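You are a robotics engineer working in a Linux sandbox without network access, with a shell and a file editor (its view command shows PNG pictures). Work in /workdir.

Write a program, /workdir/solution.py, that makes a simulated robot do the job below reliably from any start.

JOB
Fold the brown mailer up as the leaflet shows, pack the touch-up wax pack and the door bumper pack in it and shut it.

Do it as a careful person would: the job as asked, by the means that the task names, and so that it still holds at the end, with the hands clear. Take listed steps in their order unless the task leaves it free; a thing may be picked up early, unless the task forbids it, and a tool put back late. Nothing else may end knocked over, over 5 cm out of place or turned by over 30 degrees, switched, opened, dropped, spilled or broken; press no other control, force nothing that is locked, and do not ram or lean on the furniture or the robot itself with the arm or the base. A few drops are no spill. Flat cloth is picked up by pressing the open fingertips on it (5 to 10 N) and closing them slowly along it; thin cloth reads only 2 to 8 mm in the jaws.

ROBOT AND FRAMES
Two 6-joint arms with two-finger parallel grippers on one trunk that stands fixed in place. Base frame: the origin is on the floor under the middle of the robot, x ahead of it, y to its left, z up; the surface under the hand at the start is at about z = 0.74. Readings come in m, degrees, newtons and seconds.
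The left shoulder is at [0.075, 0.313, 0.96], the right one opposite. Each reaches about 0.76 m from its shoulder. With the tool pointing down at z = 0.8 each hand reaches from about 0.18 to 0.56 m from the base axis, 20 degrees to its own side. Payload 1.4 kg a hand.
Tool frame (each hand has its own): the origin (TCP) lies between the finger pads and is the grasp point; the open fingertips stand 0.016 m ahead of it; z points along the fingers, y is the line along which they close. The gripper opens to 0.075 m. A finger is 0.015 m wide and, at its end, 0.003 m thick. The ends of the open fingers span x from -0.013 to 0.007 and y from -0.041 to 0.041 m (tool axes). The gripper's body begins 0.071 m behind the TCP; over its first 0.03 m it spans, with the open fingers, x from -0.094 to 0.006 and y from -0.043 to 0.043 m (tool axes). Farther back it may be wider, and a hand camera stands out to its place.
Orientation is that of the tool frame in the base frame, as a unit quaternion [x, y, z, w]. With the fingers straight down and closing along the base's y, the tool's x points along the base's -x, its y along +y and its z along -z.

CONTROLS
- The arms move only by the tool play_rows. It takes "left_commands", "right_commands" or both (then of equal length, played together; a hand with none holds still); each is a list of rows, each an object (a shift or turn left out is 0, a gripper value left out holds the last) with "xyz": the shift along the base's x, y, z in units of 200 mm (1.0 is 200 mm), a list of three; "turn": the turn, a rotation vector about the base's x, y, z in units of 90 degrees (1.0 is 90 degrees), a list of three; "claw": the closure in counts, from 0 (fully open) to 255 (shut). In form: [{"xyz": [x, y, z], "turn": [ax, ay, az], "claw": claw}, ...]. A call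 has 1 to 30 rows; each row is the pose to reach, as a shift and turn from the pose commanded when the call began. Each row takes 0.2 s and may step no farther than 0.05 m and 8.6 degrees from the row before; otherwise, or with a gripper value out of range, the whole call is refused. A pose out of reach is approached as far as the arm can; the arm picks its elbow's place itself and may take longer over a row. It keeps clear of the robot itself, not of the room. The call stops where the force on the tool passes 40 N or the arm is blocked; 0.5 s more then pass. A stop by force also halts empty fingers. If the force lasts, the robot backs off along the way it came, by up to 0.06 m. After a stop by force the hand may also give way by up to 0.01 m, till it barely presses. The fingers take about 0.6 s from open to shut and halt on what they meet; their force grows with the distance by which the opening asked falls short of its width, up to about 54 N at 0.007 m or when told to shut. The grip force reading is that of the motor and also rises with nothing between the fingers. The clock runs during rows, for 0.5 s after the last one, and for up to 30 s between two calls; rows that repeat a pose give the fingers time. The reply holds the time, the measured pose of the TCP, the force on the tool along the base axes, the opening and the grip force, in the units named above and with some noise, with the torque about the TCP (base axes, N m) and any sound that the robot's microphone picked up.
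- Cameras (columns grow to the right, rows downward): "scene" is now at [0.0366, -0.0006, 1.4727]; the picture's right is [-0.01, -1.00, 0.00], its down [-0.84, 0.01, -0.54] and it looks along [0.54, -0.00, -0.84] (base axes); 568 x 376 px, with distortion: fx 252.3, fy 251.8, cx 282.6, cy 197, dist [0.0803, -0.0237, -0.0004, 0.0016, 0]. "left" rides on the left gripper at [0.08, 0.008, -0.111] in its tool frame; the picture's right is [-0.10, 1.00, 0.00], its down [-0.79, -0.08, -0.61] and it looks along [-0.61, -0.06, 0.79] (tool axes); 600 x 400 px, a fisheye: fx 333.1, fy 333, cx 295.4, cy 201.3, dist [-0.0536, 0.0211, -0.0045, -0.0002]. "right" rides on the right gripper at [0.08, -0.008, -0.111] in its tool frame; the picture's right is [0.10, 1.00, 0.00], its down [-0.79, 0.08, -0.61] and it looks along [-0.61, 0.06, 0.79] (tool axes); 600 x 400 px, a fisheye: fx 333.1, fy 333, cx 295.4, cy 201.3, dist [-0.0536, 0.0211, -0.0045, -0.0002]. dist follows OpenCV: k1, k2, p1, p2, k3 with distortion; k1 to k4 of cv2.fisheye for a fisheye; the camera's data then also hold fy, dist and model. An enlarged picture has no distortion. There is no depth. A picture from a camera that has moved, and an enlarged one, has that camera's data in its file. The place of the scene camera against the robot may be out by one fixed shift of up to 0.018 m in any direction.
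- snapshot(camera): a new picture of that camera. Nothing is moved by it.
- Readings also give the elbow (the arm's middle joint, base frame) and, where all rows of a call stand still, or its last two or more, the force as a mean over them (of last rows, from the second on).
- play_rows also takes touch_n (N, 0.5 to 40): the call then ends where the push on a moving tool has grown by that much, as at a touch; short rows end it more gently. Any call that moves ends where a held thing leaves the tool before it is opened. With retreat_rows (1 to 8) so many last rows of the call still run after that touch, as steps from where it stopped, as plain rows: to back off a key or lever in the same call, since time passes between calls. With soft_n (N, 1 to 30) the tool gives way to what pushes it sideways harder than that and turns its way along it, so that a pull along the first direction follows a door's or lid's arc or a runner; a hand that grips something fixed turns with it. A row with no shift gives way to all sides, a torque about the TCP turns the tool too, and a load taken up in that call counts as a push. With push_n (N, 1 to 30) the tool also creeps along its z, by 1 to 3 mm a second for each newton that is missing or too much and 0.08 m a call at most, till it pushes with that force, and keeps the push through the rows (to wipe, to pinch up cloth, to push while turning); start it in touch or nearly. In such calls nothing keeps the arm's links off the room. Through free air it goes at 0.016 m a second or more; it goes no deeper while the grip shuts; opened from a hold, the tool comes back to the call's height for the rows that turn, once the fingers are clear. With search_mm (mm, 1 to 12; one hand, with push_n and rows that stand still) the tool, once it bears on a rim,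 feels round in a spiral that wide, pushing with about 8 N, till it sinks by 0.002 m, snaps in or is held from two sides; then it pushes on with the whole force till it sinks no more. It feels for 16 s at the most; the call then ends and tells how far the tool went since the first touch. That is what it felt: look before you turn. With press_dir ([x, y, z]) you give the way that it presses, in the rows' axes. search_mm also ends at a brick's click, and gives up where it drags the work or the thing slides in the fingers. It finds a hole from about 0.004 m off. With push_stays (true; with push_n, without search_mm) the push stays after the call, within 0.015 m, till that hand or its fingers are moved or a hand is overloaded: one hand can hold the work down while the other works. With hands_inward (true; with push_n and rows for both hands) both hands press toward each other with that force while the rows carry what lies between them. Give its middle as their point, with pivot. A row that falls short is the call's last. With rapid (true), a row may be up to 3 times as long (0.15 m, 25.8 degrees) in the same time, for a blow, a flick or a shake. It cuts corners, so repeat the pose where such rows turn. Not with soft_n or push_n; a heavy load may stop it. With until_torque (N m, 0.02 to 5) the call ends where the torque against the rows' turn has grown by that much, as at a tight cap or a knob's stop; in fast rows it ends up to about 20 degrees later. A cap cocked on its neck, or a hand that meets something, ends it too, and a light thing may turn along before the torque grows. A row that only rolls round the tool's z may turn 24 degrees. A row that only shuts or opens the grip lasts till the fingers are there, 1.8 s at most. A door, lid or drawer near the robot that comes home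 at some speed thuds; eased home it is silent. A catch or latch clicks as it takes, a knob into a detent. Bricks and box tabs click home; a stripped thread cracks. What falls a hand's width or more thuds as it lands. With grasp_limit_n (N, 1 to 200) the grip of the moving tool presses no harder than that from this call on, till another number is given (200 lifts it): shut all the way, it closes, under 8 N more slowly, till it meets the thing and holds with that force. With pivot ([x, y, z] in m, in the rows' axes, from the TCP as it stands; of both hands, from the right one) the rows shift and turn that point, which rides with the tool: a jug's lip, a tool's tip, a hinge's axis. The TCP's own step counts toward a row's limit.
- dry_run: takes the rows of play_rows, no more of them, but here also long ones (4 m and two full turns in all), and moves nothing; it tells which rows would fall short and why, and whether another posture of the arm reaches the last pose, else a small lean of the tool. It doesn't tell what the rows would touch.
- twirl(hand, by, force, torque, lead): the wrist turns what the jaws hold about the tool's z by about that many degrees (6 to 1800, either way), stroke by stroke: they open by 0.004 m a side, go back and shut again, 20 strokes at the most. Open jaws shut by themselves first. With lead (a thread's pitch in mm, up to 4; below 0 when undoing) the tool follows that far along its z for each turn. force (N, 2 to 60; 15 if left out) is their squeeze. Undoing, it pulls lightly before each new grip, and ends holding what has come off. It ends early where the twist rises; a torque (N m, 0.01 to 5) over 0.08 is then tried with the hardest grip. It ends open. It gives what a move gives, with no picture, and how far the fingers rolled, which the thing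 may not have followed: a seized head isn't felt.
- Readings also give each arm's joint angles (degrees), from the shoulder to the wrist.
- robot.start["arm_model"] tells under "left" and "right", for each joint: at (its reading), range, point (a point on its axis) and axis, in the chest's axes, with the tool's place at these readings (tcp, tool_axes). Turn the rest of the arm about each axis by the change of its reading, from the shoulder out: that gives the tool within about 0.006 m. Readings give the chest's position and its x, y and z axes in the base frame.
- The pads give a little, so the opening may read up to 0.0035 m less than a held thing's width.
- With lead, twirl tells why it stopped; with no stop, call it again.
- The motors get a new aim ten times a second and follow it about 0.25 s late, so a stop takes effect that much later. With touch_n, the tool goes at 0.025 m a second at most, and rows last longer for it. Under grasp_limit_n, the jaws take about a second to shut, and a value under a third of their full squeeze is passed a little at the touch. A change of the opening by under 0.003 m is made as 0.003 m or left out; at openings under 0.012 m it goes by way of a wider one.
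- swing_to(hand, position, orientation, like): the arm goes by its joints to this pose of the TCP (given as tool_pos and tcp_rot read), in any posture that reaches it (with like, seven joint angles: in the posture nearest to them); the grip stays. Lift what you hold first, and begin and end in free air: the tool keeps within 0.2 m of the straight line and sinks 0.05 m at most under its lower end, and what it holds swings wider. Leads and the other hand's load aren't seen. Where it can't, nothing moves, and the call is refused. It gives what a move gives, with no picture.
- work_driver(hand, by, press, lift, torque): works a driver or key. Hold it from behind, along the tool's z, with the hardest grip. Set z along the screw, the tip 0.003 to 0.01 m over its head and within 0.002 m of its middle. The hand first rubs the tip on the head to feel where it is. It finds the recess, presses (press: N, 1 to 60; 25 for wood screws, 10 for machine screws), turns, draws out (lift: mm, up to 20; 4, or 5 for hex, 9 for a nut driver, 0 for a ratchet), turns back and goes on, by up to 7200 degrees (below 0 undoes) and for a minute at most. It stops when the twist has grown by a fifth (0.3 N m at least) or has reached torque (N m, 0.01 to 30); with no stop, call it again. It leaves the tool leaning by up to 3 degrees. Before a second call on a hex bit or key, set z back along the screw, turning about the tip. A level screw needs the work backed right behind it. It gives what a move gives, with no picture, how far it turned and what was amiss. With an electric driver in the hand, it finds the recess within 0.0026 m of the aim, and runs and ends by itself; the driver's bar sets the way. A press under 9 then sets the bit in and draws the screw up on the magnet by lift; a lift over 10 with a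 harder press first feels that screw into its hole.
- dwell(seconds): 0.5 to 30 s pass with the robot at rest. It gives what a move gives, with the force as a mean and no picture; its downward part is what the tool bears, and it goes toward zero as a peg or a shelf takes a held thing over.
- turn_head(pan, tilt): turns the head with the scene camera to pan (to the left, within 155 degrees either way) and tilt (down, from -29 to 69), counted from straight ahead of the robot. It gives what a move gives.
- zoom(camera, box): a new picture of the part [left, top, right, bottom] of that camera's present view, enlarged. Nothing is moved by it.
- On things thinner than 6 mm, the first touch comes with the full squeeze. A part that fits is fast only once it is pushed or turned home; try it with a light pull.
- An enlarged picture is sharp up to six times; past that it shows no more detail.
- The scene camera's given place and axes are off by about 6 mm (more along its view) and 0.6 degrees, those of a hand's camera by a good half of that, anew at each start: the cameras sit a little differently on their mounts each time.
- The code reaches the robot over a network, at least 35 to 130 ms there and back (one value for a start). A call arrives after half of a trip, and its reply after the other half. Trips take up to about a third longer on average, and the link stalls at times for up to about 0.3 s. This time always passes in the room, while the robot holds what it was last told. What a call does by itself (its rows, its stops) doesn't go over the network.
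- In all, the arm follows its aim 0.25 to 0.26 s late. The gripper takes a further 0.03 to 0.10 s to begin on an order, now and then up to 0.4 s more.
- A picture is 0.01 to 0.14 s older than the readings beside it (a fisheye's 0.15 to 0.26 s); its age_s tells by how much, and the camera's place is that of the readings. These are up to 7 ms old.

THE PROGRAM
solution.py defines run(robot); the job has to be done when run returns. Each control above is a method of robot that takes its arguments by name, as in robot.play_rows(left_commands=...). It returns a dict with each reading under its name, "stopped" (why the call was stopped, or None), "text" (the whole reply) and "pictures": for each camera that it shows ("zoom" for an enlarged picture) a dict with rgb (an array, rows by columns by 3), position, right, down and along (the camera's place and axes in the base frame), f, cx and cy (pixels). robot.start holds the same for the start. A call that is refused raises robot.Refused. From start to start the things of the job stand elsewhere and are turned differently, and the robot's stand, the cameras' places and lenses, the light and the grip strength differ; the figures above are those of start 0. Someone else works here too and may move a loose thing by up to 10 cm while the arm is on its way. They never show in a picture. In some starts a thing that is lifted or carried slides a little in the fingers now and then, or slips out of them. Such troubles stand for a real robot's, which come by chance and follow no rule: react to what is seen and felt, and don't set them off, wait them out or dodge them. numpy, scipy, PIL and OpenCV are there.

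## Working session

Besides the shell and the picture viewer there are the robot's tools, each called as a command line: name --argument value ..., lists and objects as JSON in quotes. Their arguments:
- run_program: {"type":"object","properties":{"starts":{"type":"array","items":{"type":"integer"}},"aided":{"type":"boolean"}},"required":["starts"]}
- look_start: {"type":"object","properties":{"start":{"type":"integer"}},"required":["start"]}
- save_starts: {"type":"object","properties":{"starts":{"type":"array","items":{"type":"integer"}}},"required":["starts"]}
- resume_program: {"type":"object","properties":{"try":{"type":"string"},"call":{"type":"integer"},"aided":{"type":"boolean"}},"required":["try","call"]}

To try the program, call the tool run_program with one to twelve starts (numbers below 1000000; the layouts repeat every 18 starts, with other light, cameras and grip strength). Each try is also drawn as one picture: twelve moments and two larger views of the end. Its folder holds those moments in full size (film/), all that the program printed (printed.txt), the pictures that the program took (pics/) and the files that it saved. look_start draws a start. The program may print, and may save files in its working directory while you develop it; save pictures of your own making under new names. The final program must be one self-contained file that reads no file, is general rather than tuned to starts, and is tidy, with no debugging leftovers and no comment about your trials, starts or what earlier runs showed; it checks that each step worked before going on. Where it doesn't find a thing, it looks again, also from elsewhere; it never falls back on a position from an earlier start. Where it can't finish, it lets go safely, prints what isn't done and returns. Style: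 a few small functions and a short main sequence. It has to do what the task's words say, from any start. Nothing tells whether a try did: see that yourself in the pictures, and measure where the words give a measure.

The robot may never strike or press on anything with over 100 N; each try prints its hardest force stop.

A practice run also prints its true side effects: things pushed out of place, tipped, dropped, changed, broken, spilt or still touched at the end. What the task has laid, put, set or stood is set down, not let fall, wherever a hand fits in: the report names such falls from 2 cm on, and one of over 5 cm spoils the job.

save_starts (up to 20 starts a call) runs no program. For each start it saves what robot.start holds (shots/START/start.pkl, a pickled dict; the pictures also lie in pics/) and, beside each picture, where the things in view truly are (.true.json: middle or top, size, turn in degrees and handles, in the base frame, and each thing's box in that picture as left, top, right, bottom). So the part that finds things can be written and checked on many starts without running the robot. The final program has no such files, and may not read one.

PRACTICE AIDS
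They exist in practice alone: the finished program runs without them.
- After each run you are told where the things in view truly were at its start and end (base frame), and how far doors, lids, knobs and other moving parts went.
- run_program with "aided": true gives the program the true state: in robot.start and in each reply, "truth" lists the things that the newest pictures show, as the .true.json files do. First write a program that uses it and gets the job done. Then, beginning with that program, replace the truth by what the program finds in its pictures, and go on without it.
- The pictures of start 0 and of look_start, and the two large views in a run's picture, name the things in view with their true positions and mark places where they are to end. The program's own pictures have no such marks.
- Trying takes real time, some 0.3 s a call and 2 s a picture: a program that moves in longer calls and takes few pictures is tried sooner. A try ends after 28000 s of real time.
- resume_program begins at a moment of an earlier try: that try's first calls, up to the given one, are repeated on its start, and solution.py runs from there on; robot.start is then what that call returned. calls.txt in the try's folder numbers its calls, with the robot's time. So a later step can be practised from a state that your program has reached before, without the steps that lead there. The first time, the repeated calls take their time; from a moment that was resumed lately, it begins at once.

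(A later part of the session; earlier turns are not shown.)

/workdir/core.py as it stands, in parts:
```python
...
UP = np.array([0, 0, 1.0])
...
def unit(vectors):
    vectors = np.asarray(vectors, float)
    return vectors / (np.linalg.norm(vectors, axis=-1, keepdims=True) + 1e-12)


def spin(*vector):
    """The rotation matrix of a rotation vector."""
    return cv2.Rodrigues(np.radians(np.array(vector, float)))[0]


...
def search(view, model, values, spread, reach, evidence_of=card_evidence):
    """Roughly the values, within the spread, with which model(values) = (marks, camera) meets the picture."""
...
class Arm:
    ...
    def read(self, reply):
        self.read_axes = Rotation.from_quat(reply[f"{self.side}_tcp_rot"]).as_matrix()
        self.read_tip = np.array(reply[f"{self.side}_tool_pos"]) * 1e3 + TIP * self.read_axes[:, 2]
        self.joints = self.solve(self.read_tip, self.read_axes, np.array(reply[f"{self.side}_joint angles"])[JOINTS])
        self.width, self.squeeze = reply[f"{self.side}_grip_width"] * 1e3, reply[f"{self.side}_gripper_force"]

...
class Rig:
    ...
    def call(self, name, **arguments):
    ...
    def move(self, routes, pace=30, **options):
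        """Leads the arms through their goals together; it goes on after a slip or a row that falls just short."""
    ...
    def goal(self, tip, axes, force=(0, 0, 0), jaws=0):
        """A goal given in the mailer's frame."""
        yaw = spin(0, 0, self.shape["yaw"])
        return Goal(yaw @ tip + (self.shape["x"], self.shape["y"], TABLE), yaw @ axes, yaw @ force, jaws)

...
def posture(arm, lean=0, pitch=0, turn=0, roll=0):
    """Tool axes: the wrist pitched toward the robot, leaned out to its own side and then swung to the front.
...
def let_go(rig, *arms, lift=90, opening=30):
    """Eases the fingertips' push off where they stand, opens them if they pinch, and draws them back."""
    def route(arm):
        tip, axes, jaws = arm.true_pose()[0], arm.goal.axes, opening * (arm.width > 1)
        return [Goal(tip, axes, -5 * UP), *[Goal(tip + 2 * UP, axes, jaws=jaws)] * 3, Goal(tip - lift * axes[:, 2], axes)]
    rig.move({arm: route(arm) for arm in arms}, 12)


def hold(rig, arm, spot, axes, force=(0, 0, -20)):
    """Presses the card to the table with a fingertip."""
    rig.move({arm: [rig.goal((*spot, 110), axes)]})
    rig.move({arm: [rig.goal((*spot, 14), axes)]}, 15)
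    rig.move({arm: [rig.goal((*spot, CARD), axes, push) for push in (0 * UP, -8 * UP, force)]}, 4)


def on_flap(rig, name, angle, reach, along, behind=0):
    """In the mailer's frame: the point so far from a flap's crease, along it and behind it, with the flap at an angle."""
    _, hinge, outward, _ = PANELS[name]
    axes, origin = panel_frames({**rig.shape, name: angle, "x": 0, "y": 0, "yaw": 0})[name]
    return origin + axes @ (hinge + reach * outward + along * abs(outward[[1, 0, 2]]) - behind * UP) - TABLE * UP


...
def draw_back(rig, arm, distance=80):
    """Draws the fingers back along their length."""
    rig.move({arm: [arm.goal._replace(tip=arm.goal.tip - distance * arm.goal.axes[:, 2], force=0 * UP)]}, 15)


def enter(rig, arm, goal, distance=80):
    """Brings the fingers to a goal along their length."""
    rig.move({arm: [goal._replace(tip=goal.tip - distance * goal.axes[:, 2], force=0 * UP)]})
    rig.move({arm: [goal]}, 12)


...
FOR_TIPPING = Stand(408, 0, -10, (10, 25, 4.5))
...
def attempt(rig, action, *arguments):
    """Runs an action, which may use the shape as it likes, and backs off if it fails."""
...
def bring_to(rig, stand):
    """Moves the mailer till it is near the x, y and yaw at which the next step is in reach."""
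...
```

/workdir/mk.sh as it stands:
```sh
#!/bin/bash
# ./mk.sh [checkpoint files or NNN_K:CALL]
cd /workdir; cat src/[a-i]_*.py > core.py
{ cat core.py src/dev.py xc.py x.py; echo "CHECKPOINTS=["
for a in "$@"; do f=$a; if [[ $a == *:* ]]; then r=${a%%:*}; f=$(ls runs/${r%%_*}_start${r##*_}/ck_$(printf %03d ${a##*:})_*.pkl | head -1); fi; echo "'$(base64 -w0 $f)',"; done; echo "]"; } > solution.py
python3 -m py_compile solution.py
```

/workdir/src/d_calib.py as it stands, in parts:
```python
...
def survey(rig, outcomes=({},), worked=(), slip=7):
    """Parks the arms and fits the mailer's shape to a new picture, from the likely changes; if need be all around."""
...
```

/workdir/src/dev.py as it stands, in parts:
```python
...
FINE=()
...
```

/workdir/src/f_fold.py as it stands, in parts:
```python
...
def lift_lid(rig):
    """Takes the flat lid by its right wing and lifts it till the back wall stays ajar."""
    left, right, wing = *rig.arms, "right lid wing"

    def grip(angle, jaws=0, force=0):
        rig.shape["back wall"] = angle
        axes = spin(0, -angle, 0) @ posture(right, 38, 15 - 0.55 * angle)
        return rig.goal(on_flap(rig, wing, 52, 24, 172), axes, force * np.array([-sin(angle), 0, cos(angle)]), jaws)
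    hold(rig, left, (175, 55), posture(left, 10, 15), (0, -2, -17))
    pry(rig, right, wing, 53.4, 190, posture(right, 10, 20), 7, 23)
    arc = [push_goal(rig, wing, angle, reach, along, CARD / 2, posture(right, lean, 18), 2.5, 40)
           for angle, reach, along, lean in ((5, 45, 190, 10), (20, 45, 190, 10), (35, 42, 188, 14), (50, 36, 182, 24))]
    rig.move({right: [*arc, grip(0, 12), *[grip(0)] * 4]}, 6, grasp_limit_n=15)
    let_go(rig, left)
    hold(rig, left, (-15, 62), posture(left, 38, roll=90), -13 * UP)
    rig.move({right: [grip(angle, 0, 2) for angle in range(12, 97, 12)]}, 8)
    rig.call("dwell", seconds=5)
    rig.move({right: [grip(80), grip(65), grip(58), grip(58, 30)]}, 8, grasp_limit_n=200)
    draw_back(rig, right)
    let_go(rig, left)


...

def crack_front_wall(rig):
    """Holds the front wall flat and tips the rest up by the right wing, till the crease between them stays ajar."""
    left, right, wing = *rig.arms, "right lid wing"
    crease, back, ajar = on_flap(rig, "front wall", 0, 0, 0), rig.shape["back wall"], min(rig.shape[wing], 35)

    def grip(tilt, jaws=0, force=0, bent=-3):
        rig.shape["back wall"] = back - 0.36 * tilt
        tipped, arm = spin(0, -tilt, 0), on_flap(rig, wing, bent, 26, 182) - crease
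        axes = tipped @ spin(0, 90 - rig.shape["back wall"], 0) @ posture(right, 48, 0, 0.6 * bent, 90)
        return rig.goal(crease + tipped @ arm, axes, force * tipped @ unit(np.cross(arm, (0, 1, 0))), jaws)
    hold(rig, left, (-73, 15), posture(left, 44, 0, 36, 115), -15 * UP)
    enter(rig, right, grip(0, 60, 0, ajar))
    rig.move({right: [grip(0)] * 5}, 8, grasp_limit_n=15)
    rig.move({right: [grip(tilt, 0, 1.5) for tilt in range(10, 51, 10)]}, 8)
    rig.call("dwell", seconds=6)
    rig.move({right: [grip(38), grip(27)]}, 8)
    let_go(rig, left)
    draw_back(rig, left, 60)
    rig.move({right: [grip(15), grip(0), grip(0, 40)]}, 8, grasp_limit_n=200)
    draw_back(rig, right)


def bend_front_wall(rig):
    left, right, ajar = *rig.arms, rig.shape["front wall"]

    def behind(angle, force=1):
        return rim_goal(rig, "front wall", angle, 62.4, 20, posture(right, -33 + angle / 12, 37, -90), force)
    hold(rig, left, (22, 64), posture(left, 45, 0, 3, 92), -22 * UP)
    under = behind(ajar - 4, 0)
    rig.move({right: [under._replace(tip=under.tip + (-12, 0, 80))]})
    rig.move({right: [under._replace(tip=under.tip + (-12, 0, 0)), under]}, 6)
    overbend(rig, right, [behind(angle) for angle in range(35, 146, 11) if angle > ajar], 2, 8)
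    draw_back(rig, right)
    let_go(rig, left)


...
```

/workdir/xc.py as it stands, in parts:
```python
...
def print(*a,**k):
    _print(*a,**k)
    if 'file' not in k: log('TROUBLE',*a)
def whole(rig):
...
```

```bash
cd /workdir && python3 - <<'EOF'
import glob,re
for f in sorted(glob.glob('runs/1[0-3]*/log.txt')):
    if int(f[5:8])<107: continue
    L=open(f).read().split('\n')
    for i,l in enumerate(L):
        if l.startswith('==') and 'crack' in l:
            prev=[x for x in L[:i] if ' SV ' in x]
            nxt=[x for x in L[i:] if ' SV ' in x]
            h=[x for x in L[i:i+12] if 'hold:' in x]
            c=[x for x in L[i:i+14] if 'crack_front_wall:' in x]
            g=lambda s,k:(re.search(r' %s=(\S+)'%k,s) or [0,'-'])[1]
            if prev and nxt and h and len(c)>1:
                print(f[5:-8].replace('_start','_'),'pre',' '.join(prev[-1].split()[2:5]),'B',g(prev[-1],'B'),'rw',g(prev[-1],'rw'),'| hold',' '.join(h[-1].split()[4:7]),'| top err',' '.join(c[1].split()[8:11]),'w',c[1].split()[-2],'| post',' '.join(nxt[0].split()[2:5]),'F',g(nxt[0],'F'),'B',g(nxt[0],'B'))
EOF
sed -n 1,60p src/a_model.py
```

```text
110_22 pre 405 1 -9 B 79. rw 33. | hold -71.9 15.6 7.2 | top err -1.0 -4.2 -4.6 w 2.7 | post 396 -6 -1 F 23. B 80
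110_26 pre 400 -1 -8 B 79. rw 31. | hold -73.3 11.6 7.7 | top err -0.5 -4.4 -4.6 w 2.4 | post 385 -12 1 F 24. B 79.
110_27 pre 410 1 -9 B 78. rw 33. | hold -73.0 11.3 8.2 | top err -0.1 -4.8 -6.6 w 2.7 | post 399 -10 -0 F 21/24 B 79.
115_40 pre 404 1 -9 B 79. rw 33. | hold -68.9 13.7 6.5 | top err -1.4 -6.6 -6.3 w 2.7 | post 394 -5 -0 F 23. B 80
115_43 pre 405 1 -6 B 80. rw 32. | hold -66.7 11.1 7.4 | top err 1.5 -6.0 -3.8 w 2.6 | post 383 -8 3 F 22. B 76.
115_44 pre 403 -0 -7 B 78. rw 32. | hold -72.5 11.7 7.3 | top err 4.8 -4.7 -3.1 w 2.6 | post 378 -10 3 F 24. B 75.
115_45 pre 409 1 -10 B 77. rw 32. | hold -73.8 9.2 8.4 | top err 2.4 -5.5 -5.3 w 2.5 | post 399 -8 -0 F 19/23 B 79.
115_46 pre 404 0 -7 B 79. rw 30. | hold -73.1 13.1 7.7 | top err -1.0 -7.3 -7.4 w 2.2 | post 394 -5 0 F 21. B 78.
115_47 pre 401 -1 -7 B 79. rw 32. | hold -68.6 10.3 7.8 | top err -0.7 -3.5 -3.3 w 2.6 | post 392 -8 0 F 21. B 80.
115_49 pre 401 -1 -7 B 78. rw 32. | hold -72.0 11.9 8.3 | top err 1.9 -5.4 -4.7 w 3.1 | post 379 -13 4 F 21/24 B 77.
115_51 pre 403 -0 -8 B 79. rw 31. | hold -68.9 10.9 7.2 | top err 2.1 -5.4 -4.0 w 2.6 | post 380 -10 1 F 23. B 75.
115_52 pre 405 1 -7 B 79. rw 32. | hold -75.0 11.9 8.0 | top err 3.4 -5.3 -3.4 w 2.5 | post 385 -7 3 F 22. B 78.
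115_53 pre 401 0 -8 B 79. rw 32. | hold -73.3 11.0 6.7 | top err 0.0 -3.3 -5.3 w 2.5 | post 390 -8 -1 F 21/25 B 79.
115_54 pre 400 2 -8 B 80. rw 31. | hold -74.2 12.7 6.6 | top err -0.7 -5.5 -5.5 w 2.5 | post 387 -6 2 F 21. B 80.
115_56 pre 401 5 -7 B 79. rw 30. | hold -70.3 9.0 8.4 | top err -1.4 -5.5 -6.3 w 2.6 | post 389 -4 2 F 23. B 81.
127_57 pre 398 -1 -7 B 78. rw 32. | hold -73.6 10.4 7.7 | top err -1.2 -5.0 -5.9 w 2.5 | post 387 -11 3 F 24. B 79
127_59 pre 401 1 -6 B 80. rw 31. | hold -72.6 12.7 9.0 | top err -0.6 -4.1 -5.1 w 2.7 | post 387 -8 3 F 24. B 80.
127_60 pre 406 -2 -10 B 77. rw 33. | hold -73.1 12.0 6.5 | top err 3.2 -5.8 -5.5 w 2.6 | post 382 -9 1 F 23. B 74
127_61 pre 404 2 -7 B 79. rw 32. | hold -70.8 14.7 7.7 | top err -1.6 -5.6 -6.9 w 2.4 | post 392 -7 3 F 22/25 B 78.
127_63 pre 409 1 -9 B 78. rw 33. | hold -73.7 11.6 8.3 | top err -1.4 -6.8 -6.7 w 2.9 | post 397 -9 0 F 22. B 79.
127_64 pre 404 1 -6 B 79. rw 33. | hold -73.9 11.7 7.5 | top err -0.6 -1.7 -3.3 w 2.8 | post 395 -9 0 F 21/25 B 80.
127_66 pre 399 2 -7 B 80. rw 32. | hold -68.9 10.8 8.2 | top err -0.1 -4.0 -4.8 w 2.5 | post 387 -6 1 F 22. B 79.
127_69 pre 400 -0 -7 B 79. rw 31. | hold -72.3 13.1 7.7 | top err 3.7 -6.5 -3.8 w 2.5 | post 376 -10 3 F 24. B 76.
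127_71 pre 400 -0 -8 B 78. rw 32. | hold -71.7 8.2 8.2 | top err -0.2 -3.4 -4.8 w 2.8 | post 386 -9 -1 F 21. B 79.
127_72 pre 399 2 -8 B 80. rw 32. | hold -72.8 13.1 7.2 | top err -0.6 -4.1 -5.9 w 2.5 | post 390 -7 1 F 23. B 81.
127_73 pre 399 1 -8 B 79. rw 31. | hold -73.6 13.0 7.7 | top err -1.5 -5.1 -5.8 w 2.6 | post 389 -9 1 F 23. B 80
134_87 pre 400 -2 -7 B 79. rw 32. | hold -69.4 11.0 7.5 | top err -1.6 -5.0 -6.1 w 2.5 | post 389 -10 1 F 21/24 B 80.
"""Folds a flat mailer into a box, packs it and shuts it.

Lengths are in mm, angles in degrees and forces in N. The mailer's own frame has its origin on the table under
the middle of the box floor, u toward the lid, v to the left and h upward.
"""
import re
from collections import namedtuple
from contextlib import suppress
from copy import copy
from itertools import product

import cv2
import numpy as np
from scipy.ndimage import gaussian_filter1d, maximum_filter1d
from scipy.spatial.transform import Rotation

TABLE = 740.0
CARD = 2.8
SIDES = {"left": 1, "right": -1}
UP = np.array([0, 0, 1.0])


class Trouble(Exception):
    """A step could not be done."""


def unit(vectors):
    vectors = np.asarray(vectors, float)
    return vectors / (np.linalg.norm(vectors, axis=-1, keepdims=True) + 1e-12)


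def spin(*vector):
    """The rotation matrix of a rotation vector."""
    return cv2.Rodrigues(np.radians(np.array(vector, float)))[0]


def turn_between(before, after):
    return Rotation.from_matrix(after @ before.T).as_rotvec(degrees=True)


def sin(angle):
    return np.sin(np.radians(angle))


def cos(angle):
    return np.cos(np.radians(angle))


# ---------------------------------------------------------------- the mailer's shape

Panel = namedtuple("Panel", "parent hinge outward outline")
Marks = namedtuple("Marks", "points halves normals kinds")
EDGE, CREASE, SLOT, FLUTES, FOLD, HIDDEN = range(6)


def blank_panels():
    """The panels of the flat blank, each creased onto its parent."""
    def strip(near, far, half):
        return [(near, -half), (far, -half), (far, half), (near, half)]
```

```bash
cd /workdir && ls runs/134_start87/ck_1[2-5]* && cat > x.py <<'EOF'
STOP='bend_front_wall'; PEEK={'crack_front_wall':('crack_front_wall',)}; FINE=('F','B')
def experiment(rig):
    rig.shape.update({'x':398,'y':-5,'yaw':-4,'back wall':72,'front wall':8})
    for a in rig.arms: a.read(rig.robot.start)
    survey(rig,[{}],['front wall'],12)
    whole(rig)
EOF
./mk.sh 134_87:148; grep -n "def survey" -A32 src/d_calib.py; grep -n "def park" -A16 src/*.py; grep -n "front wall" src/a_model.py
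```

```text
runs/134_start87/ck_128_slide.pkl
runs/134_start87/ck_133_crack_front_wall.pkl
runs/134_start87/ck_148_slide.pkl
runs/134_start87/ck_153_bend_front_wall.pkl
152:def survey(rig, outcomes=({},), worked=(), slip=7):
153-    """Parks the arms and fits the mailer's shape to a new picture, from the likely changes; if need be all around."""
154-    def clarity(view, shape):
155-        return np.divide(*agreement(view, shape))
156-    park(rig)
157-    guesses = [{**rig.shape, **outcome} for outcome in outcomes]
158-    view = shape_view(rig, guesses, 25 + slip)
159-    shape = fit_shape(view, guesses, slip, worked)
160-    if clarity(view, shape) < 0.12:
161-        view = shape_view(rig, guesses, 90)
162-        around = [{**guess, "x": guess["x"] + x, "y": guess["y"] + y, "yaw": guess["yaw"] + yaw} for guess in guesses[:2]
163-                  for x in range(-100, 101, 50) for y in range(-100, 101, 50) for yaw in (-15, 0, 15) if np.hypot(x, y) < 120]
164-        place = max((nearest_shape(view, guess, 16) for guess in around), key=lambda shape: agreement(view, shape)[0])
165-        guesses = [{**guess, **{name: place[name] for name in ("x", "y", "yaw")}} for guess in guesses]
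166-        view = shape_view(rig, guesses, 30)
167-        shape = fit_shape(view, guesses, 5, worked)
168-        if clarity(view, shape) < 0.05:
169-            raise Trouble("the mailer's shape can't be made out")
170-    rig.shape = shape
171-
172-
173-def finger_marks():
174-    """The outline of the open fingers as the hand's camera sees it, in tool axes from the fingertips."""
175-    rows = []
176-    for sign in 1, -1:
177-        outline = (FINGER + (0, OPEN / 2, -TIP)) * (1, sign, 1)
178-        for a, b in zip(outline, outline[1:]):
179-            rows += [(a + part * (b - a), (b - a) / 7, sign * unit(np.cross(a - (80, 0, -127), b - a)), EDGE)
180-                     for part in (0.2, 0.5, 0.8)]
181-    return Marks(*map(np.array, zip(*rows)))
182-
183-
184-def find_mount(arm, views):
src/d_calib.py:135:def park(rig, *arms):
src/d_calib.py-136-    """Draws the arms aside, out of the scene camera's view of the mailer."""
src/d_calib.py-137-    goals = {arm: Goal(np.array([270, arm.sign * 420, 950.0]), DOWN) for arm in arms or rig.arms}
src/d_calib.py-138-    for pace in 30, 15:
src/d_calib.py-139-        with suppress(Trouble):
src/d_calib.py-140-            rig.move({arm: [goal] for arm, goal in goals.items()}, pace)
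src/d_calib.py-141-            break
src/d_calib.py-142-    for arm, goal in goals.items():
src/d_calib.py-143-        if arm.adrift or np.linalg.norm(arm.true_pose()[0] - goal.tip) > 15:
src/d_calib.py-144-            rig.swing(arm, goal)
src/d_calib.py-145-
src/d_calib.py-146-
src/d_calib.py-147-def shape_view(rig, shapes, margin):
src/d_calib.py-148-    points = np.vstack([placed_marks(shape, rig.overview.camera.origin).points for shape in shapes])
src/d_calib.py-149-    return scene_view(rig, points, margin)
src/d_calib.py-150-
src/d_calib.py-151-
69:        "front wall": panel("floor", (-56.6, 0), (-1, 0), strip(-119, -56.6, 90.2)),
76:                ("front ear", "front wall", ear * (-1, 1)),
```

resume_program --try "133_start87" --call 148 --aided true

```text
start 87: the program ran to its end; ended at 602 s after 138 calls; force stops 0; side effects: none; picture: runs/136_start87/film.png
truly, at the start (base frame, m): brown mailer middle [0.444, -0.122, 0.741], turned -93.0 degrees; touch-up wax pack middle [0.457, 0.304, 0.749], turned -124.0 degrees; brown mailer inside top [0.448, -0.122, 0.743], turned -93.0 degrees; door bumper pack middle [0.457, -0.43, 0.749], turned 15.0 degrees; brown mailer right front ear middle [0.351, -0.232, 0.741], turned to -0.0 degrees (shut 90.0, open 0.0); brown mailer front wall middle [0.357, -0.117, 0.741], turned to 0.0 degrees (shut 90.0, open 0.0); black bar pull middle [0.531, 0.7, 0.825], turned -95.0 degrees; brown mailer right outer wall middle [0.437, -0.246, 0.741], turned to -0.0 degrees (shut 90.0, open 0.0); brown mailer right wall top middle [0.435, -0.281, 0.741], turned to 0.0 degrees (shut 90.0, open 0.0); brown mailer left front ear middle [0.364, -0.002, 0.741], turned to -0.0 degrees (shut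 90.0, open 0.0); brown mailer right inner wall middle [0.433, -0.315, 0.741], turned to 0.0 degrees (shut 90.0, open 0.0); cabinet hinge carton middle [0.37, 0.78, 0.832], turned 180.0 degrees; brown mailer left outer wall middle [0.451, 0.003, 0.741], turned to -0.0 degrees (shut 90.0, open 0.0); brown mailer right back ear middle [0.524, -0.241, 0.741], turned to 0.0 degrees (shut 90.0, open 0.0); brown mailer back wall middle [0.532, -0.127, 0.741], turned to -0.0 degrees (shut 90.0, open 0.0); brown mailer left wall top middle [0.453, 0.038, 0.741], turned to 0.0 degrees (shut 90.0, open 0.0)
truly, at the end (base frame, m): brown mailer middle [0.401, -0.004, 0.741], turned -96.0 degrees; touch-up wax pack middle [0.372, 0.375, 0.749], turned -180.0 degrees; brown mailer inside top [0.405, -0.004, 0.743], turned -96.0 degrees; door bumper pack middle [0.457, -0.43, 0.749], turned 15.0 degrees; brown mailer right inner wall middle [0.38, -0.197, 0.742], turned to 0.0 degrees (shut 90.0, open 0.0); brown mailer left inner wall middle [0.423, 0.189, 0.742], turned to 0.0 degrees (shut 90.0, open 0.0); brown mailer right wall top middle [0.384, -0.162, 0.742], turned to -0.1 degrees (shut 90.0, open 0.0); brown mailer left front ear middle [0.329, 0.12, 0.749], turned to 0.9 degrees (shut 90.0, open 0.0); brown mailer left wall top middle [0.419, 0.155, 0.742], turned to -0.1 degrees (shut 90.0, open 0.0); brown mailer right front ear middle [0.304, -0.108, 0.749], turned to 0.5 degrees (shut 90.0, open 0.0); brown mailer right lid wing middle [0.483, -0.118, 0.854], turned to 10.1 degrees (shut 90.0, open 0.0); brown mailer right outer wall middle [0.388, -0.128, 0.742], turned to 0.1 degrees (shut 90.0, open 0.0); cabinet hinge carton middle [0.37, 0.78, 0.832], turned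 180.0 degrees; brown mailer right back ear middle [0.455, -0.125, 0.77], turned to -0.6 degrees (shut 90.0, open 0.0); black bar pull middle [0.531, 0.7, 0.825], turned -95.0 degrees; brown mailer left outer wall middle [0.415, 0.121, 0.742], turned to 0.1 degrees (shut 90.0, open 0.0)
truly, parts that move: brown mailer right front ear turns from 90 (shut) to 0 (open) degrees: -0 at the start, -0 to 0.7 on the way, 0.5 at the end; brown mailer front wall turns from 90 (shut) to 0 (open) degrees: 0 at the start, 0 to 37.6 on the way, 14.2 at the end; brown mailer right outer wall turns from 90 (shut) to 0 (open) degrees: -0 at the start, -0 to 2.4 on the way, 0.1 at the end; brown mailer right wall top turns from 90 (shut) to 0 (open) degrees: 0 at the start, -0.1 to 0.4 on the way, -0.1 at the end; brown mailer left front ear turns from 90 (shut) to 0 (open) degrees: -0 at the start, -0 to 2.4 on the way, 0.9 at the end; brown mailer right inner wall turns from 90 (shut) to 0 (open) degrees: 0 at the start, 0 to 0.2 on the way, 0 at the end; brown mailer left outer wall turns from 90 (shut) to 0 (open) degrees: -0 at the start, -0 to 2.5 on the way, 0.1 at the end; brown mailer right back ear turns from 90 (shut) to 0 (open) degrees: 0 at the start, -7.5 to 0 on the way, -0.6 at the end
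crack_front_wall: a move was cut short (out of reach)
crack_front_wall: a move was cut short (out of reach)
crack_front_wall: a move was cut short (out of reach)
crack_front_wall: a move was cut short (out of reach)
```

```bash
cd /workdir && cp old/v133/core.py solution.py; cat runs/136*/log.txt | cut -c1-250
```

```text
time gap 0.5 True
150 SV 408 -7 -5 d(-0 -1 +0.1) F=1. B=69. lfe=0. lbe=8 rbe=0. L=-1. rw=12. ag 0.21
== 150_slide
151 slide:855 l tip -2.0 194.2 71.5 err -2.0 -0.8 -1.3 rot 0.1 0.3 -0.2 F -7 1 0 w 0.0 g39
151 slide:855 r tip -2.9 -193.1 73.8 err -2.9 1.9 1.0 rot -0.1 0.3 0.1 F -4 -2 -0 w 0.0 g39
152 slide:856 l tip 18.5 203.7 2.8 err 3.5 2.8 -0.0 rot 0.5 -0.8 -0.1 F -7 -1 8 w 0.0 g39
152 slide:856 r tip -15.2 -186.5 5.1 err 0.7 1.4 2.3 rot 0.2 -0.0 0.2 F 5 -1 6 w 0.0 g39
153 let_go:865 l tip 17.8 224.9 87.5 err -2.5 -1.9 -2.2 rot -0.5 0.5 0.0 F -1 -0 -2 w 0.0 g38
153 let_go:865 r tip -11.3 -209.2 91.5 err -2.3 -0.3 -0.6 rot 0.0 0.6 -0.1 F -4 0 -1 w 0.0 g39
155 SV 411 -2 -9 d(-0 -1 +0.5) F=1. B=69. lfe=0. lbe=8 rbe=0. L=-1. rw=12. ag 0.22
== 155_crack_front_wall
156 hold:870 l tip -75.1 17.4 110.0 err -2.1 2.4 0.0 rot 0.1 0.0 -0.2 F -3 1 3 w 0.0 g38
157 hold:871 l tip -76.1 12.7 14.7 err -3.1 -2.3 0.7 rot -0.0 0.1 -0.7 F 0 0 3 w 0.0 g38
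158 hold:872 l tip -70.2 10.7 7.6 err 2.8 -4.3 4.8 rot -0.7 -1.9 -0.7 F -0 2 17 w 0.0 g39
159 enter:959 r tip 105.7 -164.4 173.1 err -3.2 2.3 0.1 rot 0.0 0.4 0.3 F -11 -1 -2 w 59.7 g0
160 enter:960 r tip 97.3 -106.2 123.8 err 0.2 1.5 3.6 rot 0.4 -0.1 0.4 F 2 1 2 w 59.7 g0
161 crack_front_wall:1028 r tip 103.8 -108.5 119.7 err 0.2 -0.3 2.0 rot -0.2 0.1 0.3 F -9 -2 0 w 32.7 g0
162 crack_front_wall TRUE 411 -1 -7 tilt 2 z 743.0 F=1.5 B=68.6 lfe=1 rbe=-1 rw=13
163 crack_front_wall:1029 r tip -3.0 -111.5 208.2 err 2.6 -3.2 -3.4 rot -1.1 -0.2 -0.1 F 6 -1 -1 w 2.7 g18
164 crack_front_wall TRUE 399 0 -7 tilt 38 z 777.0 F=37.6 B=70.9 lfe=1 lbe=-1 rbe=-1 lo=2 ro=1 L=-5
166 crack_front_wall:1031 r tip 59.7 -110.0 176.4 err 5.1 -1.7 -1.3 rot -1.0 -0.9 -0.2 F -5 -0 -1 w 2.5 g16
167 crack_front_wall TRUE 409 -1 -7 tilt 16 z 757.0 F=16.3 B=74.7 lfe=1 lbe=-1 rbe=-1 lo=2 ro=2 L=-2
168 let_go:865 l tip -106.3 61.7 72.4 err -0.4 1.9 0.1 rot -0.2 -0.2 0.1 F 4 -2 -2 w 0.0 g38
169 draw_back:954 l tip -131.7 93.9 116.4 err -1.3 0.4 1.0 rot 0.1 -0.5 0.1 F 2 -2 -2 w 0.0 g39
170 crack_front_wall:1034 r tip 105.2 -106.2 121.6 err 1.6 2.1 4.0 rot 0.9 0.6 0.1 F -3 -0 0 w 39.6 g0
171 crack_front_wall TRUE 394 -7 1  F=16.1 B=70.3 lfe=1 rw=9
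172 play_rows None ['right hand out of reach, approached as far as the arm can: row 4 (row 4: joint 4 at its end (1 is at the shoulder); short by 0.007 m and 0.0 degrees)']
173 play_rows None ['right hand out of reach, approached as far as the arm can: row 1 (row 1: joint 4 at its end (1 is at the shoulder); short by 0.018 m and 0.0 degrees)']
173 draw_back:954 r tip 114.8 -144.8 148.0 err 0.0 0.0 0.0 rot 0.0 0.0 0.0 F -6 0 -1 w 39.6 g0
TROUBLE crack_front_wall: a move was cut short (out of reach)
174 play_rows None ['right hand out of reach, approached as far as the arm can: row 5 (row 5: joint 4 at its end (1 is at the shoulder); short by 0.012 m and 1.0 degrees)']
175 play_rows None ['right hand out of reach, approached as far as the arm can: row 1 (row 1: joint 4 at its end (1 is at the shoulder); short by 0.018 m and 1.0 degrees)']
175 let_go:865 r tip 113.8 -153.2 146.3 err 0.0 0.0 0.0 rot 0.0 0.0 0.0 F -7 -1 -1 w 74.5 g0
176 play_rows None ['right hand out of reach, approached as far as the arm can: row 5 (row 5: joint 4 at its end (1 is at the shoulder); short by 0.011 m and 1.0 degrees)']
177 play_rows None ['right hand out of reach, approached as far as the arm can: row 1 (row 1: joint 4 at its end (1 is at the shoulder); short by 0.019 m and 1.0 degrees)']
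177 let_go:865 r tip 115.3 -157.2 150.6 err 0.0 0.0 0.0 rot 0.0 0.0 0.0 F 3 -0 1 w 74.5 g0
178 play_rows None ['right hand out of reach, approached as far as the arm can: row 5 (row 5: joint 4 at its end (1 is at the shoulder); short by 0.01 m and 1.0 degrees)']
179 play_rows None ['right hand out of reach, approached as far as the arm can: row 1 (row 1: joint 4 at its end (1 is at the shoulder); short by 0.017 m and 1.0 degrees)']
179 let_go:865 r tip 116.2 -163.0 155.8 err 0.0 0.0 0.0 rot 0.0 0.0 0.0 F 8 2 1 w 74.5 g0
181 park:664 r tip -70.7 -433.7 216.6 err 2.7 1.3 6.6 rot -0.5 -0.6 0.3 F -1 2 -2 w 74.5 g0
183 let_go:865 l tip -171.6 144.3 181.0 err -1.9 -1.0 0.2 rot -0.1 -0.4 -0.1 F 0 -2 -2 w 0.0 g39
184 park:664 l tip -207.1 394.3 209.0 err -1.4 -0.3 -1.0 rot -0.1 0.3 0.0 F -4 -1 -2 w 0.0 g39
186 SV 399 -9 1 d(-0 -1 +0.3) F=14. B=71. lfe=0. lbe=6 rbe=2. rw=11. ag 0.22
== 186_slide
187 slide:855 l tip -1.5 195.4 72.5 err -1.5 0.4 -0.3 rot -0.1 -0.0 0.1 F -9 -0 1 w 0.0 g39
187 slide:855 r tip -1.5 -191.7 71.2 err -1.5 3.3 -1.6 rot -0.2 0.1 0.1 F -6 -1 0 w 0.0 g35
188 slide:856 l tip 51.5 202.8 2.7 err 6.1 2.3 -0.1 rot 0.3 -1.3 0.1 F -8 -1 7 w 0.0 g38
188 slide:856 r tip -27.2 -181.1 5.2 err -0.4 1.6 2.4 rot 0.6 -0.2 -0.2 F 7 -2 7 w 0.0 g35
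189 let_go:865 l tip 53.6 225.8 86.2 err -2.3 0.1 -3.4 rot -0.2 0.7 0.1 F -4 -1 -2 w 0.0 g39
189 let_go:865 r tip -24.1 -202.6 92.5 err -0.6 1.5 0.4 rot 0.2 0.5 -0.1 F -3 2 -3 w 0.0 g35
191 SV 408 -2 -8 d(-1 -1 +0.0) F=14. B=71. lfe=0. lbe=6 rbe=2. rw=11. ag 0.22
== 191_crack_front_wall
192 hold:870 l tip -73.2 15.5 107.7 err -0.2 0.5 -2.3 rot 0.2 0.3 -0.1 F -5 2 1 w 0.0 g38
193 hold:871 l tip -72.7 12.2 15.4 err 0.3 -2.8 1.4 rot -0.4 -0.6 -0.2 F -1 2 4 w 0.0 g38
194 hold:872 l tip -69.0 10.6 7.0 err 4.0 -4.4 4.2 rot -0.6 -2.2 -0.8 F 1 -0 14 w 0.0 g39
195 enter:959 r tip 102.2 -166.5 173.8 err -2.5 0.3 -0.4 rot -0.2 -0.0 -0.1 F -6 -1 -1 w 59.7 g0
196 enter:960 r tip 92.8 -108.7 122.3 err -0.9 -0.9 1.0 rot 0.1 0.0 -0.0 F 0 -0 2 w 59.7 g0
197 crack_front_wall:1028 r tip 101.2 -109.5 120.2 err 1.4 -1.2 1.1 rot -0.0 -0.2 -0.1 F -2 1 -0 w 26.7 g0
198 crack_front_wall TRUE 401 0 -7 tilt 13 z 754.0 F=13.3 B=71.6 lfe=1 lo=2 ro=2 rw=10
199 crack_front_wall:1029 r tip -19.2 -105.9 208.6 err -9.7 2.4 -2.2 rot 0.1 2.0 0.5 F 5 1 1 w 0.0 g0
200 crack_front_wall TRUE 401 0 -7 tilt 14 z 755.0 F=14.0 B=83.3 lfe=1 lbe=-1 lo=2 ro=2 rw=12
202 crack_front_wall:1031 r tip 49.6 -108.8 175.9 err -1.0 -0.6 -2.1 rot -0.1 0.2 0.1 F -5 -0 -1 w 0.0 g0
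203 crack_front_wall TRUE 401 0 -7 tilt 14 z 755.0 F=14.0 B=83.3 lfe=1 lbe=-1 lo=2 ro=2 rw=12
204 let_go:865 l tip -104.9 61.6 70.9 err 0.8 0.8 -0.8 rot -0.0 -0.3 0.0 F 3 -2 -2 w 0.0 g39
205 draw_back:954 l tip -132.0 97.1 112.7 err -1.8 2.5 -2.2 rot 0.3 0.3 -0.2 F 1 -1 -3 w 0.0 g39
206 crack_front_wall:1034 r tip 99.8 -108.7 121.9 err 0.0 -0.5 2.8 rot 0.1 -0.2 0.1 F -7 -0 1 w 40.0 g0
207 crack_front_wall TRUE 404 -1 -8 tilt 14 z 756.0 F=14.2 B=67.8 lfe=1 rw=11
208 play_rows None ['right hand out of reach, approached as far as the arm can: row 5 (row 5: joint 4 at its end (1 is at the shoulder); short by 0.013 m and 0.0 degrees)']
209 play_rows None ['right hand out of reach, approached as far as the arm can: row 1 (row 1: joint 4 at its end (1 is at the shoulder); short by 0.023 m and 1.0 degrees)']
209 draw_back:954 r tip 113.1 -152.6 151.6 err 0.0 0.0 0.0 rot 0.0 0.0 0.0 F 10 0 1 w 40.0 g0
TROUBLE crack_front_wall: a move was cut short (out of reach)
210 play_rows None ['right hand out of reach, approached as far as the arm can: row 5 (row 5: joint 4 at its end (1 is at the shoulder); short by 0.009 m and 1.0 degrees)']
211 play_rows None ['right hand out of reach, approached as far as the arm can: row 1 (row 1: joint 4 at its end (1 is at the shoulder); short by 0.021 m and 1.0 degrees)']
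211 let_go:865 r tip 112.1 -159.5 149.2 err 0.0 0.0 0.0 rot 0.0 0.0 0.0 F 8 1 1 w 75.0 g0
212 play_rows None ['right hand out of reach, approached as far as the arm can: row 5 (row 5: joint 4 at its end (1 is at the shoulder); short by 0.01 m and 1.0 degrees)']
213 play_rows None ['right hand out of reach, approached as far as the arm can: row 1 (row 1: joint 4 at its end (1 is at the shoulder); short by 0.018 m and 0.0 degrees)']
213 let_go:865 r tip 113.0 -164.7 153.7 err 0.0 0.0 0.0 rot 0.0 0.0 0.0 F 14 -0 1 w 75.0 g0
214 play_rows None ['right hand out of reach, approached as far as the arm can: row 5 (row 5: joint 4 at its end (1 is at the shoulder); short by 0.012 m and 1.0 degrees)']
215 play_rows None ['right hand out of reach, approached as far as the arm can: row 1 (row 1: joint 4 at its end (1 is at the shoulder); short by 0.019 m and 0.0 degrees)']
215 let_go:865 r tip 114.0 -169.3 157.5 err 0.0 0.0 0.0 rot 0.0 0.0 0.0 F 7 -0 0 w 75.0 g0
217 park:664 r tip -79.4 -429.6 218.2 err 1.8 2.6 8.2 rot -0.5 -0.7 0.7 F 4 -0 -0 w 75.0 g0
219 let_go:865 l tip -169.3 147.6 178.0 err -0.8 -0.3 0.3 rot -0.2 -0.8 0.2 F -1 -2 -1 w 0.0 g39
220 park:664 l tip -194.2 399.0 207.3 err -1.9 -1.5 -2.7 rot -0.2 0.1 -0.1 F -3 -4 -2 w 0.0 g39
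222 SV 406 -4 -8 d(-1 -0 +0.7) F=13. B=70. lfe=0. lbe=4 rw=13. ag 0.22
== 222_crack_front_wall
223 hold:870 l tip -76.7 18.3 111.0 err -3.7 3.3 1.0 rot 0.3 0.3 0.2 F -3 2 -0 w 0.0 g38
224 hold:871 l tip -74.7 13.7 16.4 err -1.7 -1.3 2.4 rot 0.1 -0.4 -0.4 F 0 -1 3 w 0.0 g39
225 hold:872 l tip -68.8 9.3 7.7 err 4.2 -5.7 4.9 rot -0.7 -1.9 -0.8 F -1 2 16 w 0.0 g38
226 enter:959 r tip 103.7 -167.1 173.7 err -1.1 -0.6 -0.6 rot -0.2 0.2 -0.1 F -0 0 -0 w 60.0 g0
227 enter:960 r tip 95.2 -108.2 120.5 err 0.9 -0.5 -0.7 rot 0.1 -0.1 -0.1 F 0 -1 2 w 60.0 g0
228 crack_front_wall:1028 r tip 103.4 -109.2 119.3 err 2.2 -0.9 0.7 rot 0.0 -0.3 -0.1 F 6 1 1 w 24.8 g0
229 crack_front_wall TRUE 400 -1 -8 tilt 13 z 754.0 F=13.3 B=71.7 lfe=1 lo=2 ro=2 rw=10
230 crack_front_wall:1029 r tip -16.2 -107.8 209.2 err -8.1 0.5 -1.9 rot 0.4 2.2 0.8 F 4 0 1 w 0.0 g0
231 crack_front_wall TRUE 400 -1 -8 tilt 14 z 755.0 F=13.9 B=82.8 lfe=1 lbe=-1 lo=2 ro=2 rw=12
233 crack_front_wall:1031 r tip 52.0 -109.4 176.7 err 0.0 -1.1 -1.3 rot -0.3 0.2 -0.3 F -6 0 -1 w 0.0 g0
234 crack_front_wall TRUE 400 -1 -8 tilt 14 z 755.0 F=13.9 B=82.8 lfe=1 lbe=-1 lo=2 ro=2 rw=12
235 let_go:865 l tip -105.0 58.0 70.9 err -0.0 -1.3 -1.6 rot 0.0 -0.1 -0.1 F 3 -4 -2 w 0.0 g39
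236 draw_back:954 l tip -129.3 93.4 115.1 err 0.2 0.3 -0.5 rot 0.2 -0.2 -0.2 F 2 -4 -0 w 0.0 g38
237 crack_front_wall:1034 r tip 101.0 -110.0 120.4 err -0.2 -1.7 1.8 rot -0.1 -0.3 0.2 F -6 -0 0 w 40.0 g0
238 crack_front_wall TRUE 404 -2 -7 tilt 14 z 756.0 F=14.2 B=67.7 lfe=1 rw=10
239 play_rows None ['right hand out of reach, approached as far as the arm can: row 5 (row 5: joint 4 at its end (1 is at the shoulder); short by 0.015 m and 0.0 degrees)']
240 play_rows None ['right hand out of reach, approached as far as the arm can: row 1 (row 1: joint 4 at its end (1 is at the shoulder); short by 0.026 m and 1.0 degrees)']
240 draw_back:954 r tip 113.6 -152.8 146.3 err 0.0 0.0 0.0 rot 0.0 0.0 0.0 F 0 1 -1 w 40.0 g0
TROUBLE crack_front_wall: a move was cut short (out of reach)
241 play_rows None ['right hand out of reach, approached as far as the arm can: row 5 (row 5: joint 4 at its end (1 is at the shoulder); short by 0.01 m and 1.0 degrees)']
242 play_rows None ['right hand out of reach, approached as far as the arm can: row 1 (row 1: joint 4 at its end (1 is at the shoulder); short by 0.017 m and 1.0 degrees)']
242 let_go:865 r tip 112.4 -157.5 146.4 err 0.0 0.0 0.0 rot 0.0 0.0 0.0 F -1 -0 -2 w 75.0 g0
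243 play_rows None ['right hand out of reach, approached as far as the arm can: row 5 (row 5: joint 4 at its end (1 is at the shoulder); short by 0.012 m and 1.0 degrees)']
244 play_rows None ['right hand out of reach, approached as far as the arm can: row 1 (row 1: joint 4 at its end (1 is at the shoulder); short by 0.022 m and 1.0 degrees)']
244 let_go:865 r tip 116.1 -158.7 153.4 err 0.0 0.0 0.0 rot 0.0 0.0 0.0 F 14 0 1 w 75.0 g0
245 play_rows None ['right hand out of reach, approached as far as the arm can: row 5 (row 5: joint 4 at its end (1 is at the shoulder); short by 0.011 m and 1.0 degrees)']
246 play_rows None ['right hand out of reach, approached as far as the arm can: row 1 (row 1: joint 4 at its end (1 is at the shoulder); short by 0.019 m and 1.0 degrees)']
246 let_go:865 r tip 116.0 -161.7 158.1 err 0.0 0.0 0.0 rot 0.0 0.0 0.0 F 6 -0 -0 w 75.0 g0
248 park:664 r tip -77.3 -433.4 219.6 err 0.1 -2.4 9.6 rot -0.5 -0.5 0.7 F 3 -0 0 w 75.0 g0
250 let_go:865 l tip -166.0 145.4 180.4 err 0.9 0.8 1.0 rot -0.1 -0.7 -0.1 F 1 -2 -1 w 0.0 g39
251 park:664 l tip -193.7 401.5 208.5 err -0.0 0.6 -1.5 rot -0.3 0.4 -0.2 F -4 -4 -4 w 0.0 g38
253 SV 406 -5 -7 d(-1 -1 +0.3) F=13. B=70. lfe=0. lbe=4 rbe=2. L=-1. rw=13/10 ag 0.21
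== 253_crack_front_wall
254 hold:870 l tip -73.0 14.9 111.8 err -0.0 -0.1 1.8 rot -0.0 -0.1 0.1 F -0 1 2 w 0.0 g38
255 hold:871 l tip -75.0 14.3 16.5 err -2.0 -0.7 2.5 rot -0.3 -0.5 -0.3 F -1 1 4 w 0.0 g38
256 hold:872 l tip -71.0 11.7 7.3 err 2.0 -3.3 4.5 rot -0.4 -1.9 -0.8 F -1 1 16 w 0.0 g39
257 enter:959 r tip 105.8 -166.8 173.8 err 0.2 -0.3 -0.2 rot -0.2 0.1 0.2 F -9 -0 -3 w 60.0 g0
258 enter:960 r tip 93.1 -106.8 120.5 err -1.9 0.8 -0.4 rot -0.2 0.3 0.1 F 1 -1 1 w 60.0 g0
259 crack_front_wall:1028 r tip 101.5 -109.6 120.2 err -0.3 -1.4 1.8 rot -0.2 -0.0 0.0 F -4 0 -1 w 33.0 g0
260 crack_front_wall TRUE 400 -2 -7 tilt 13 z 754.0 F=13.3 B=71.2 lfe=1 lo=2 ro=2 rw=10
261 crack_front_wall:1029 r tip -16.6 -108.3 211.2 err -9.2 -0.1 -0.1 rot 0.1 2.2 0.5 F 5 1 2 w 0.0 g0
262 crack_front_wall TRUE 400 -2 -7 tilt 14 z 755.0 F=13.9 B=82.7 lfe=1 lbe=-1 lo=2 ro=2 rw=12
264 crack_front_wall:1031 r tip 52.3 -109.6 178.6 err -0.5 -1.3 0.7 rot -0.5 -0.1 -0.2 F -7 -1 -1 w 0.0 g0
265 crack_front_wall TRUE 400 -2 -7 tilt 14 z 755.0 F=13.9 B=82.7 lfe=1 lbe=-1 lo=2 ro=2 rw=12
266 let_go:865 l tip -108.1 62.1 72.4 err -0.7 0.2 0.3 rot 0.2 -0.2 -0.1 F 3 -3 -2 w 0.0 g39
267 draw_back:954 l tip -133.5 97.1 114.2 err -1.6 1.4 -1.0 rot -0.0 0.0 0.1 F 2 -1 -2 w 0.0 g39
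268 crack_front_wall:1034 r tip 101.5 -109.7 120.8 err -0.3 -1.5 2.5 rot -0.3 0.1 0.1 F -7 -0 0 w 40.0 g0
269 crack_front_wall TRUE 403 -3 -7 tilt 14 z 756.0 F=14.2 B=67.7 lfe=1 rw=10
270 play_rows None ['right hand out of reach, approached as far as the arm can: row 4 (row 4: joint 4 at its end (1 is at the shoulder); short by 0.008 m and 0.0 degrees)']
271 play_rows None ['right hand out of reach, approached as far as the arm can: row 1 (row 1: joint 4 at its end (1 is at the shoulder); short by 0.017 m and 1.0 degrees)']
271 draw_back:954 r tip 113.4 -146.5 144.2 err 0.0 0.0 0.0 rot 0.0 0.0 0.0 F 1 0 -1 w 40.0 g0
TROUBLE crack_front_wall: a move was cut short (out of reach)
272 play_rows None ['right hand out of reach, approached as far as the arm can: row 5 (row 5: joint 4 at its end (1 is at the shoulder); short by 0.01 m and 1.0 degrees)']
273 play_rows None ['right hand out of reach, approached as far as the arm can: row 1 (row 1: joint 4 at its end (1 is at the shoulder); short by 0.019 m and 1.0 degrees)']
273 let_go:865 r tip 112.2 -153.1 144.5 err 0.0 0.0 0.0 rot 0.0 0.0 0.0 F 6 -0 0 w 75.0 g0
274 play_rows None ['right hand out of reach, approached as far as the arm can: row 5 (row 5: joint 4 at its end (1 is at the shoulder); short by 0.012 m and 1.0 degrees)']
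275 play_rows None ['right hand out of reach, approached as far as the arm can: row 1 (row 1: joint 4 at its end (1 is at the shoulder); short by 0.02 m and 1.0 degrees)']
275 let_go:865 r tip 112.0 -155.9 149.9 err 0.0 0.0 0.0 rot 0.0 0.0 0.0 F 13 0 1 w 75.0 g0
276 play_rows None ['right hand out of reach, approached as far as the arm can: row 5 (row 5: joint 4 at its end (1 is at the shoulder); short by 0.009 m and 1.0 degrees)']
277 play_rows None ['right hand out of reach, approached as far as the arm can: row 1 (row 1: joint 4 at its end (1 is at the shoulder); short by 0.018 m and 1.0 degrees)']
277 let_go:865 r tip 111.5 -161.7 154.3 err 0.0 0.0 0.0 rot 0.0 0.0 0.0 F 11 1 1 w 75.0 g0
279 park:664 r tip -83.8 -429.7 219.6 err -1.7 -0.6 9.6 rot -0.7 -0.6 0.5 F 5 -1 1 w 75.0 g0
281 let_go:865 l tip -170.0 147.9 179.9 err 0.1 -0.1 1.0 rot -0.1 -0.5 0.1 F -0 -1 -3 w 0.0 g38
282 park:664 l tip -190.1 404.5 209.0 err -0.7 0.5 -1.0 rot -0.2 0.5 0.1 F -3 -2 -2 w 0.0 g39
284 SV 406 -6 -7 d(-0 -1 -0.1) F=13. B=70. rbe=2. L=-1. rw=13/10 ag 0.22
GAVE UP folding the front wall did not work
```

```bash
cd /workdir && python3 - <<'EOF'
p='src/f_fold.py'; s=open(p).read()
old=s[s.index('def crack_front_wall'):s.index('def bend_front_wall')]
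new='''def crack_front_wall(rig):
    """Holds the front wall flat and tips the rest up by the right wing, till the crease between them stays ajar.

    What the crease is ajar already tips the mailer up as soon as the front wall is held down.
    """
    left, right, wing = *rig.arms, "right lid wing"
    crease, back, ajar = on_flap(rig, "front wall", 0, 0, 0), rig.shape["back wall"], min(rig.shape[wing], 35)
    tilts = np.linspace(max(rig.shape["front wall"], 0), 50, 6)

    def grip(tilt, jaws=0, force=0, bent=-3):
        rig.shape["back wall"] = np.interp(tilt, tilts[[0, -1]], (back, 61))
        tipped, arm = spin(0, -tilt, 0), on_flap(rig, wing, bent, 26, 182) - crease
        axes = tipped @ spin(0, 90 - rig.shape["back wall"], 0) @ posture(right, 48, 0, 0.6 * bent, 90)
        return rig.goal(crease + tipped @ arm, axes, force * tipped @ unit(np.cross(arm, (0, 1, 0))), jaws)
    hold(rig, left, (-73, 15), posture(left, 44, 0, 36, 115), -15 * UP)
    enter(rig, right, grip(tilts[0], 60, 0, ajar))
    rig.move({right: [grip(tilts[0])] * 5}, 8, grasp_limit_n=15)
    rig.move({right: [grip(tilt, 0, 1.5) for tilt in tilts[1:]]}, 8)
    rig.call("dwell", seconds=6)
    rig.move({right: [grip(38), grip(27)]}, 8)
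    let_go(rig, left)
    draw_back(rig, left, 60)
    rig.move({right: [grip(15), grip(0), grip(0, 40)]}, 8, grasp_limit_n=200)
    draw_back(rig, right, 50)


'''
open(p,'w').write(s.replace(old,new))
open('/tmp/oldcrack.py','w').write(old.replace('def crack_front_wall','def old_crack').replace('draw_back(rig, right)','draw_back(rig, right, 50)'))
EOF
cp /tmp/oldcrack.py x.py; cat >> x.py <<'EOF'
STOP='bend_front_wall'; PEEK={'crack_front_wall':('crack_front_wall',)}; FINE=('F','B')
def experiment(rig):
    rig.shape.update({'x':398,'y':-5,'yaw':-4,'back wall':72,'front wall':8})
    for a in rig.arms: a.read(rig.robot.start)
    survey(rig,[{}],['front wall'],12)
    bring_to(rig,FOR_TIPPING); attempt(rig,old_crack); survey(rig,[{'front wall':14}],['front wall'],12)
    whole(rig)
EOF
./mk.sh 134_87:148
```

```text
(no output)
```

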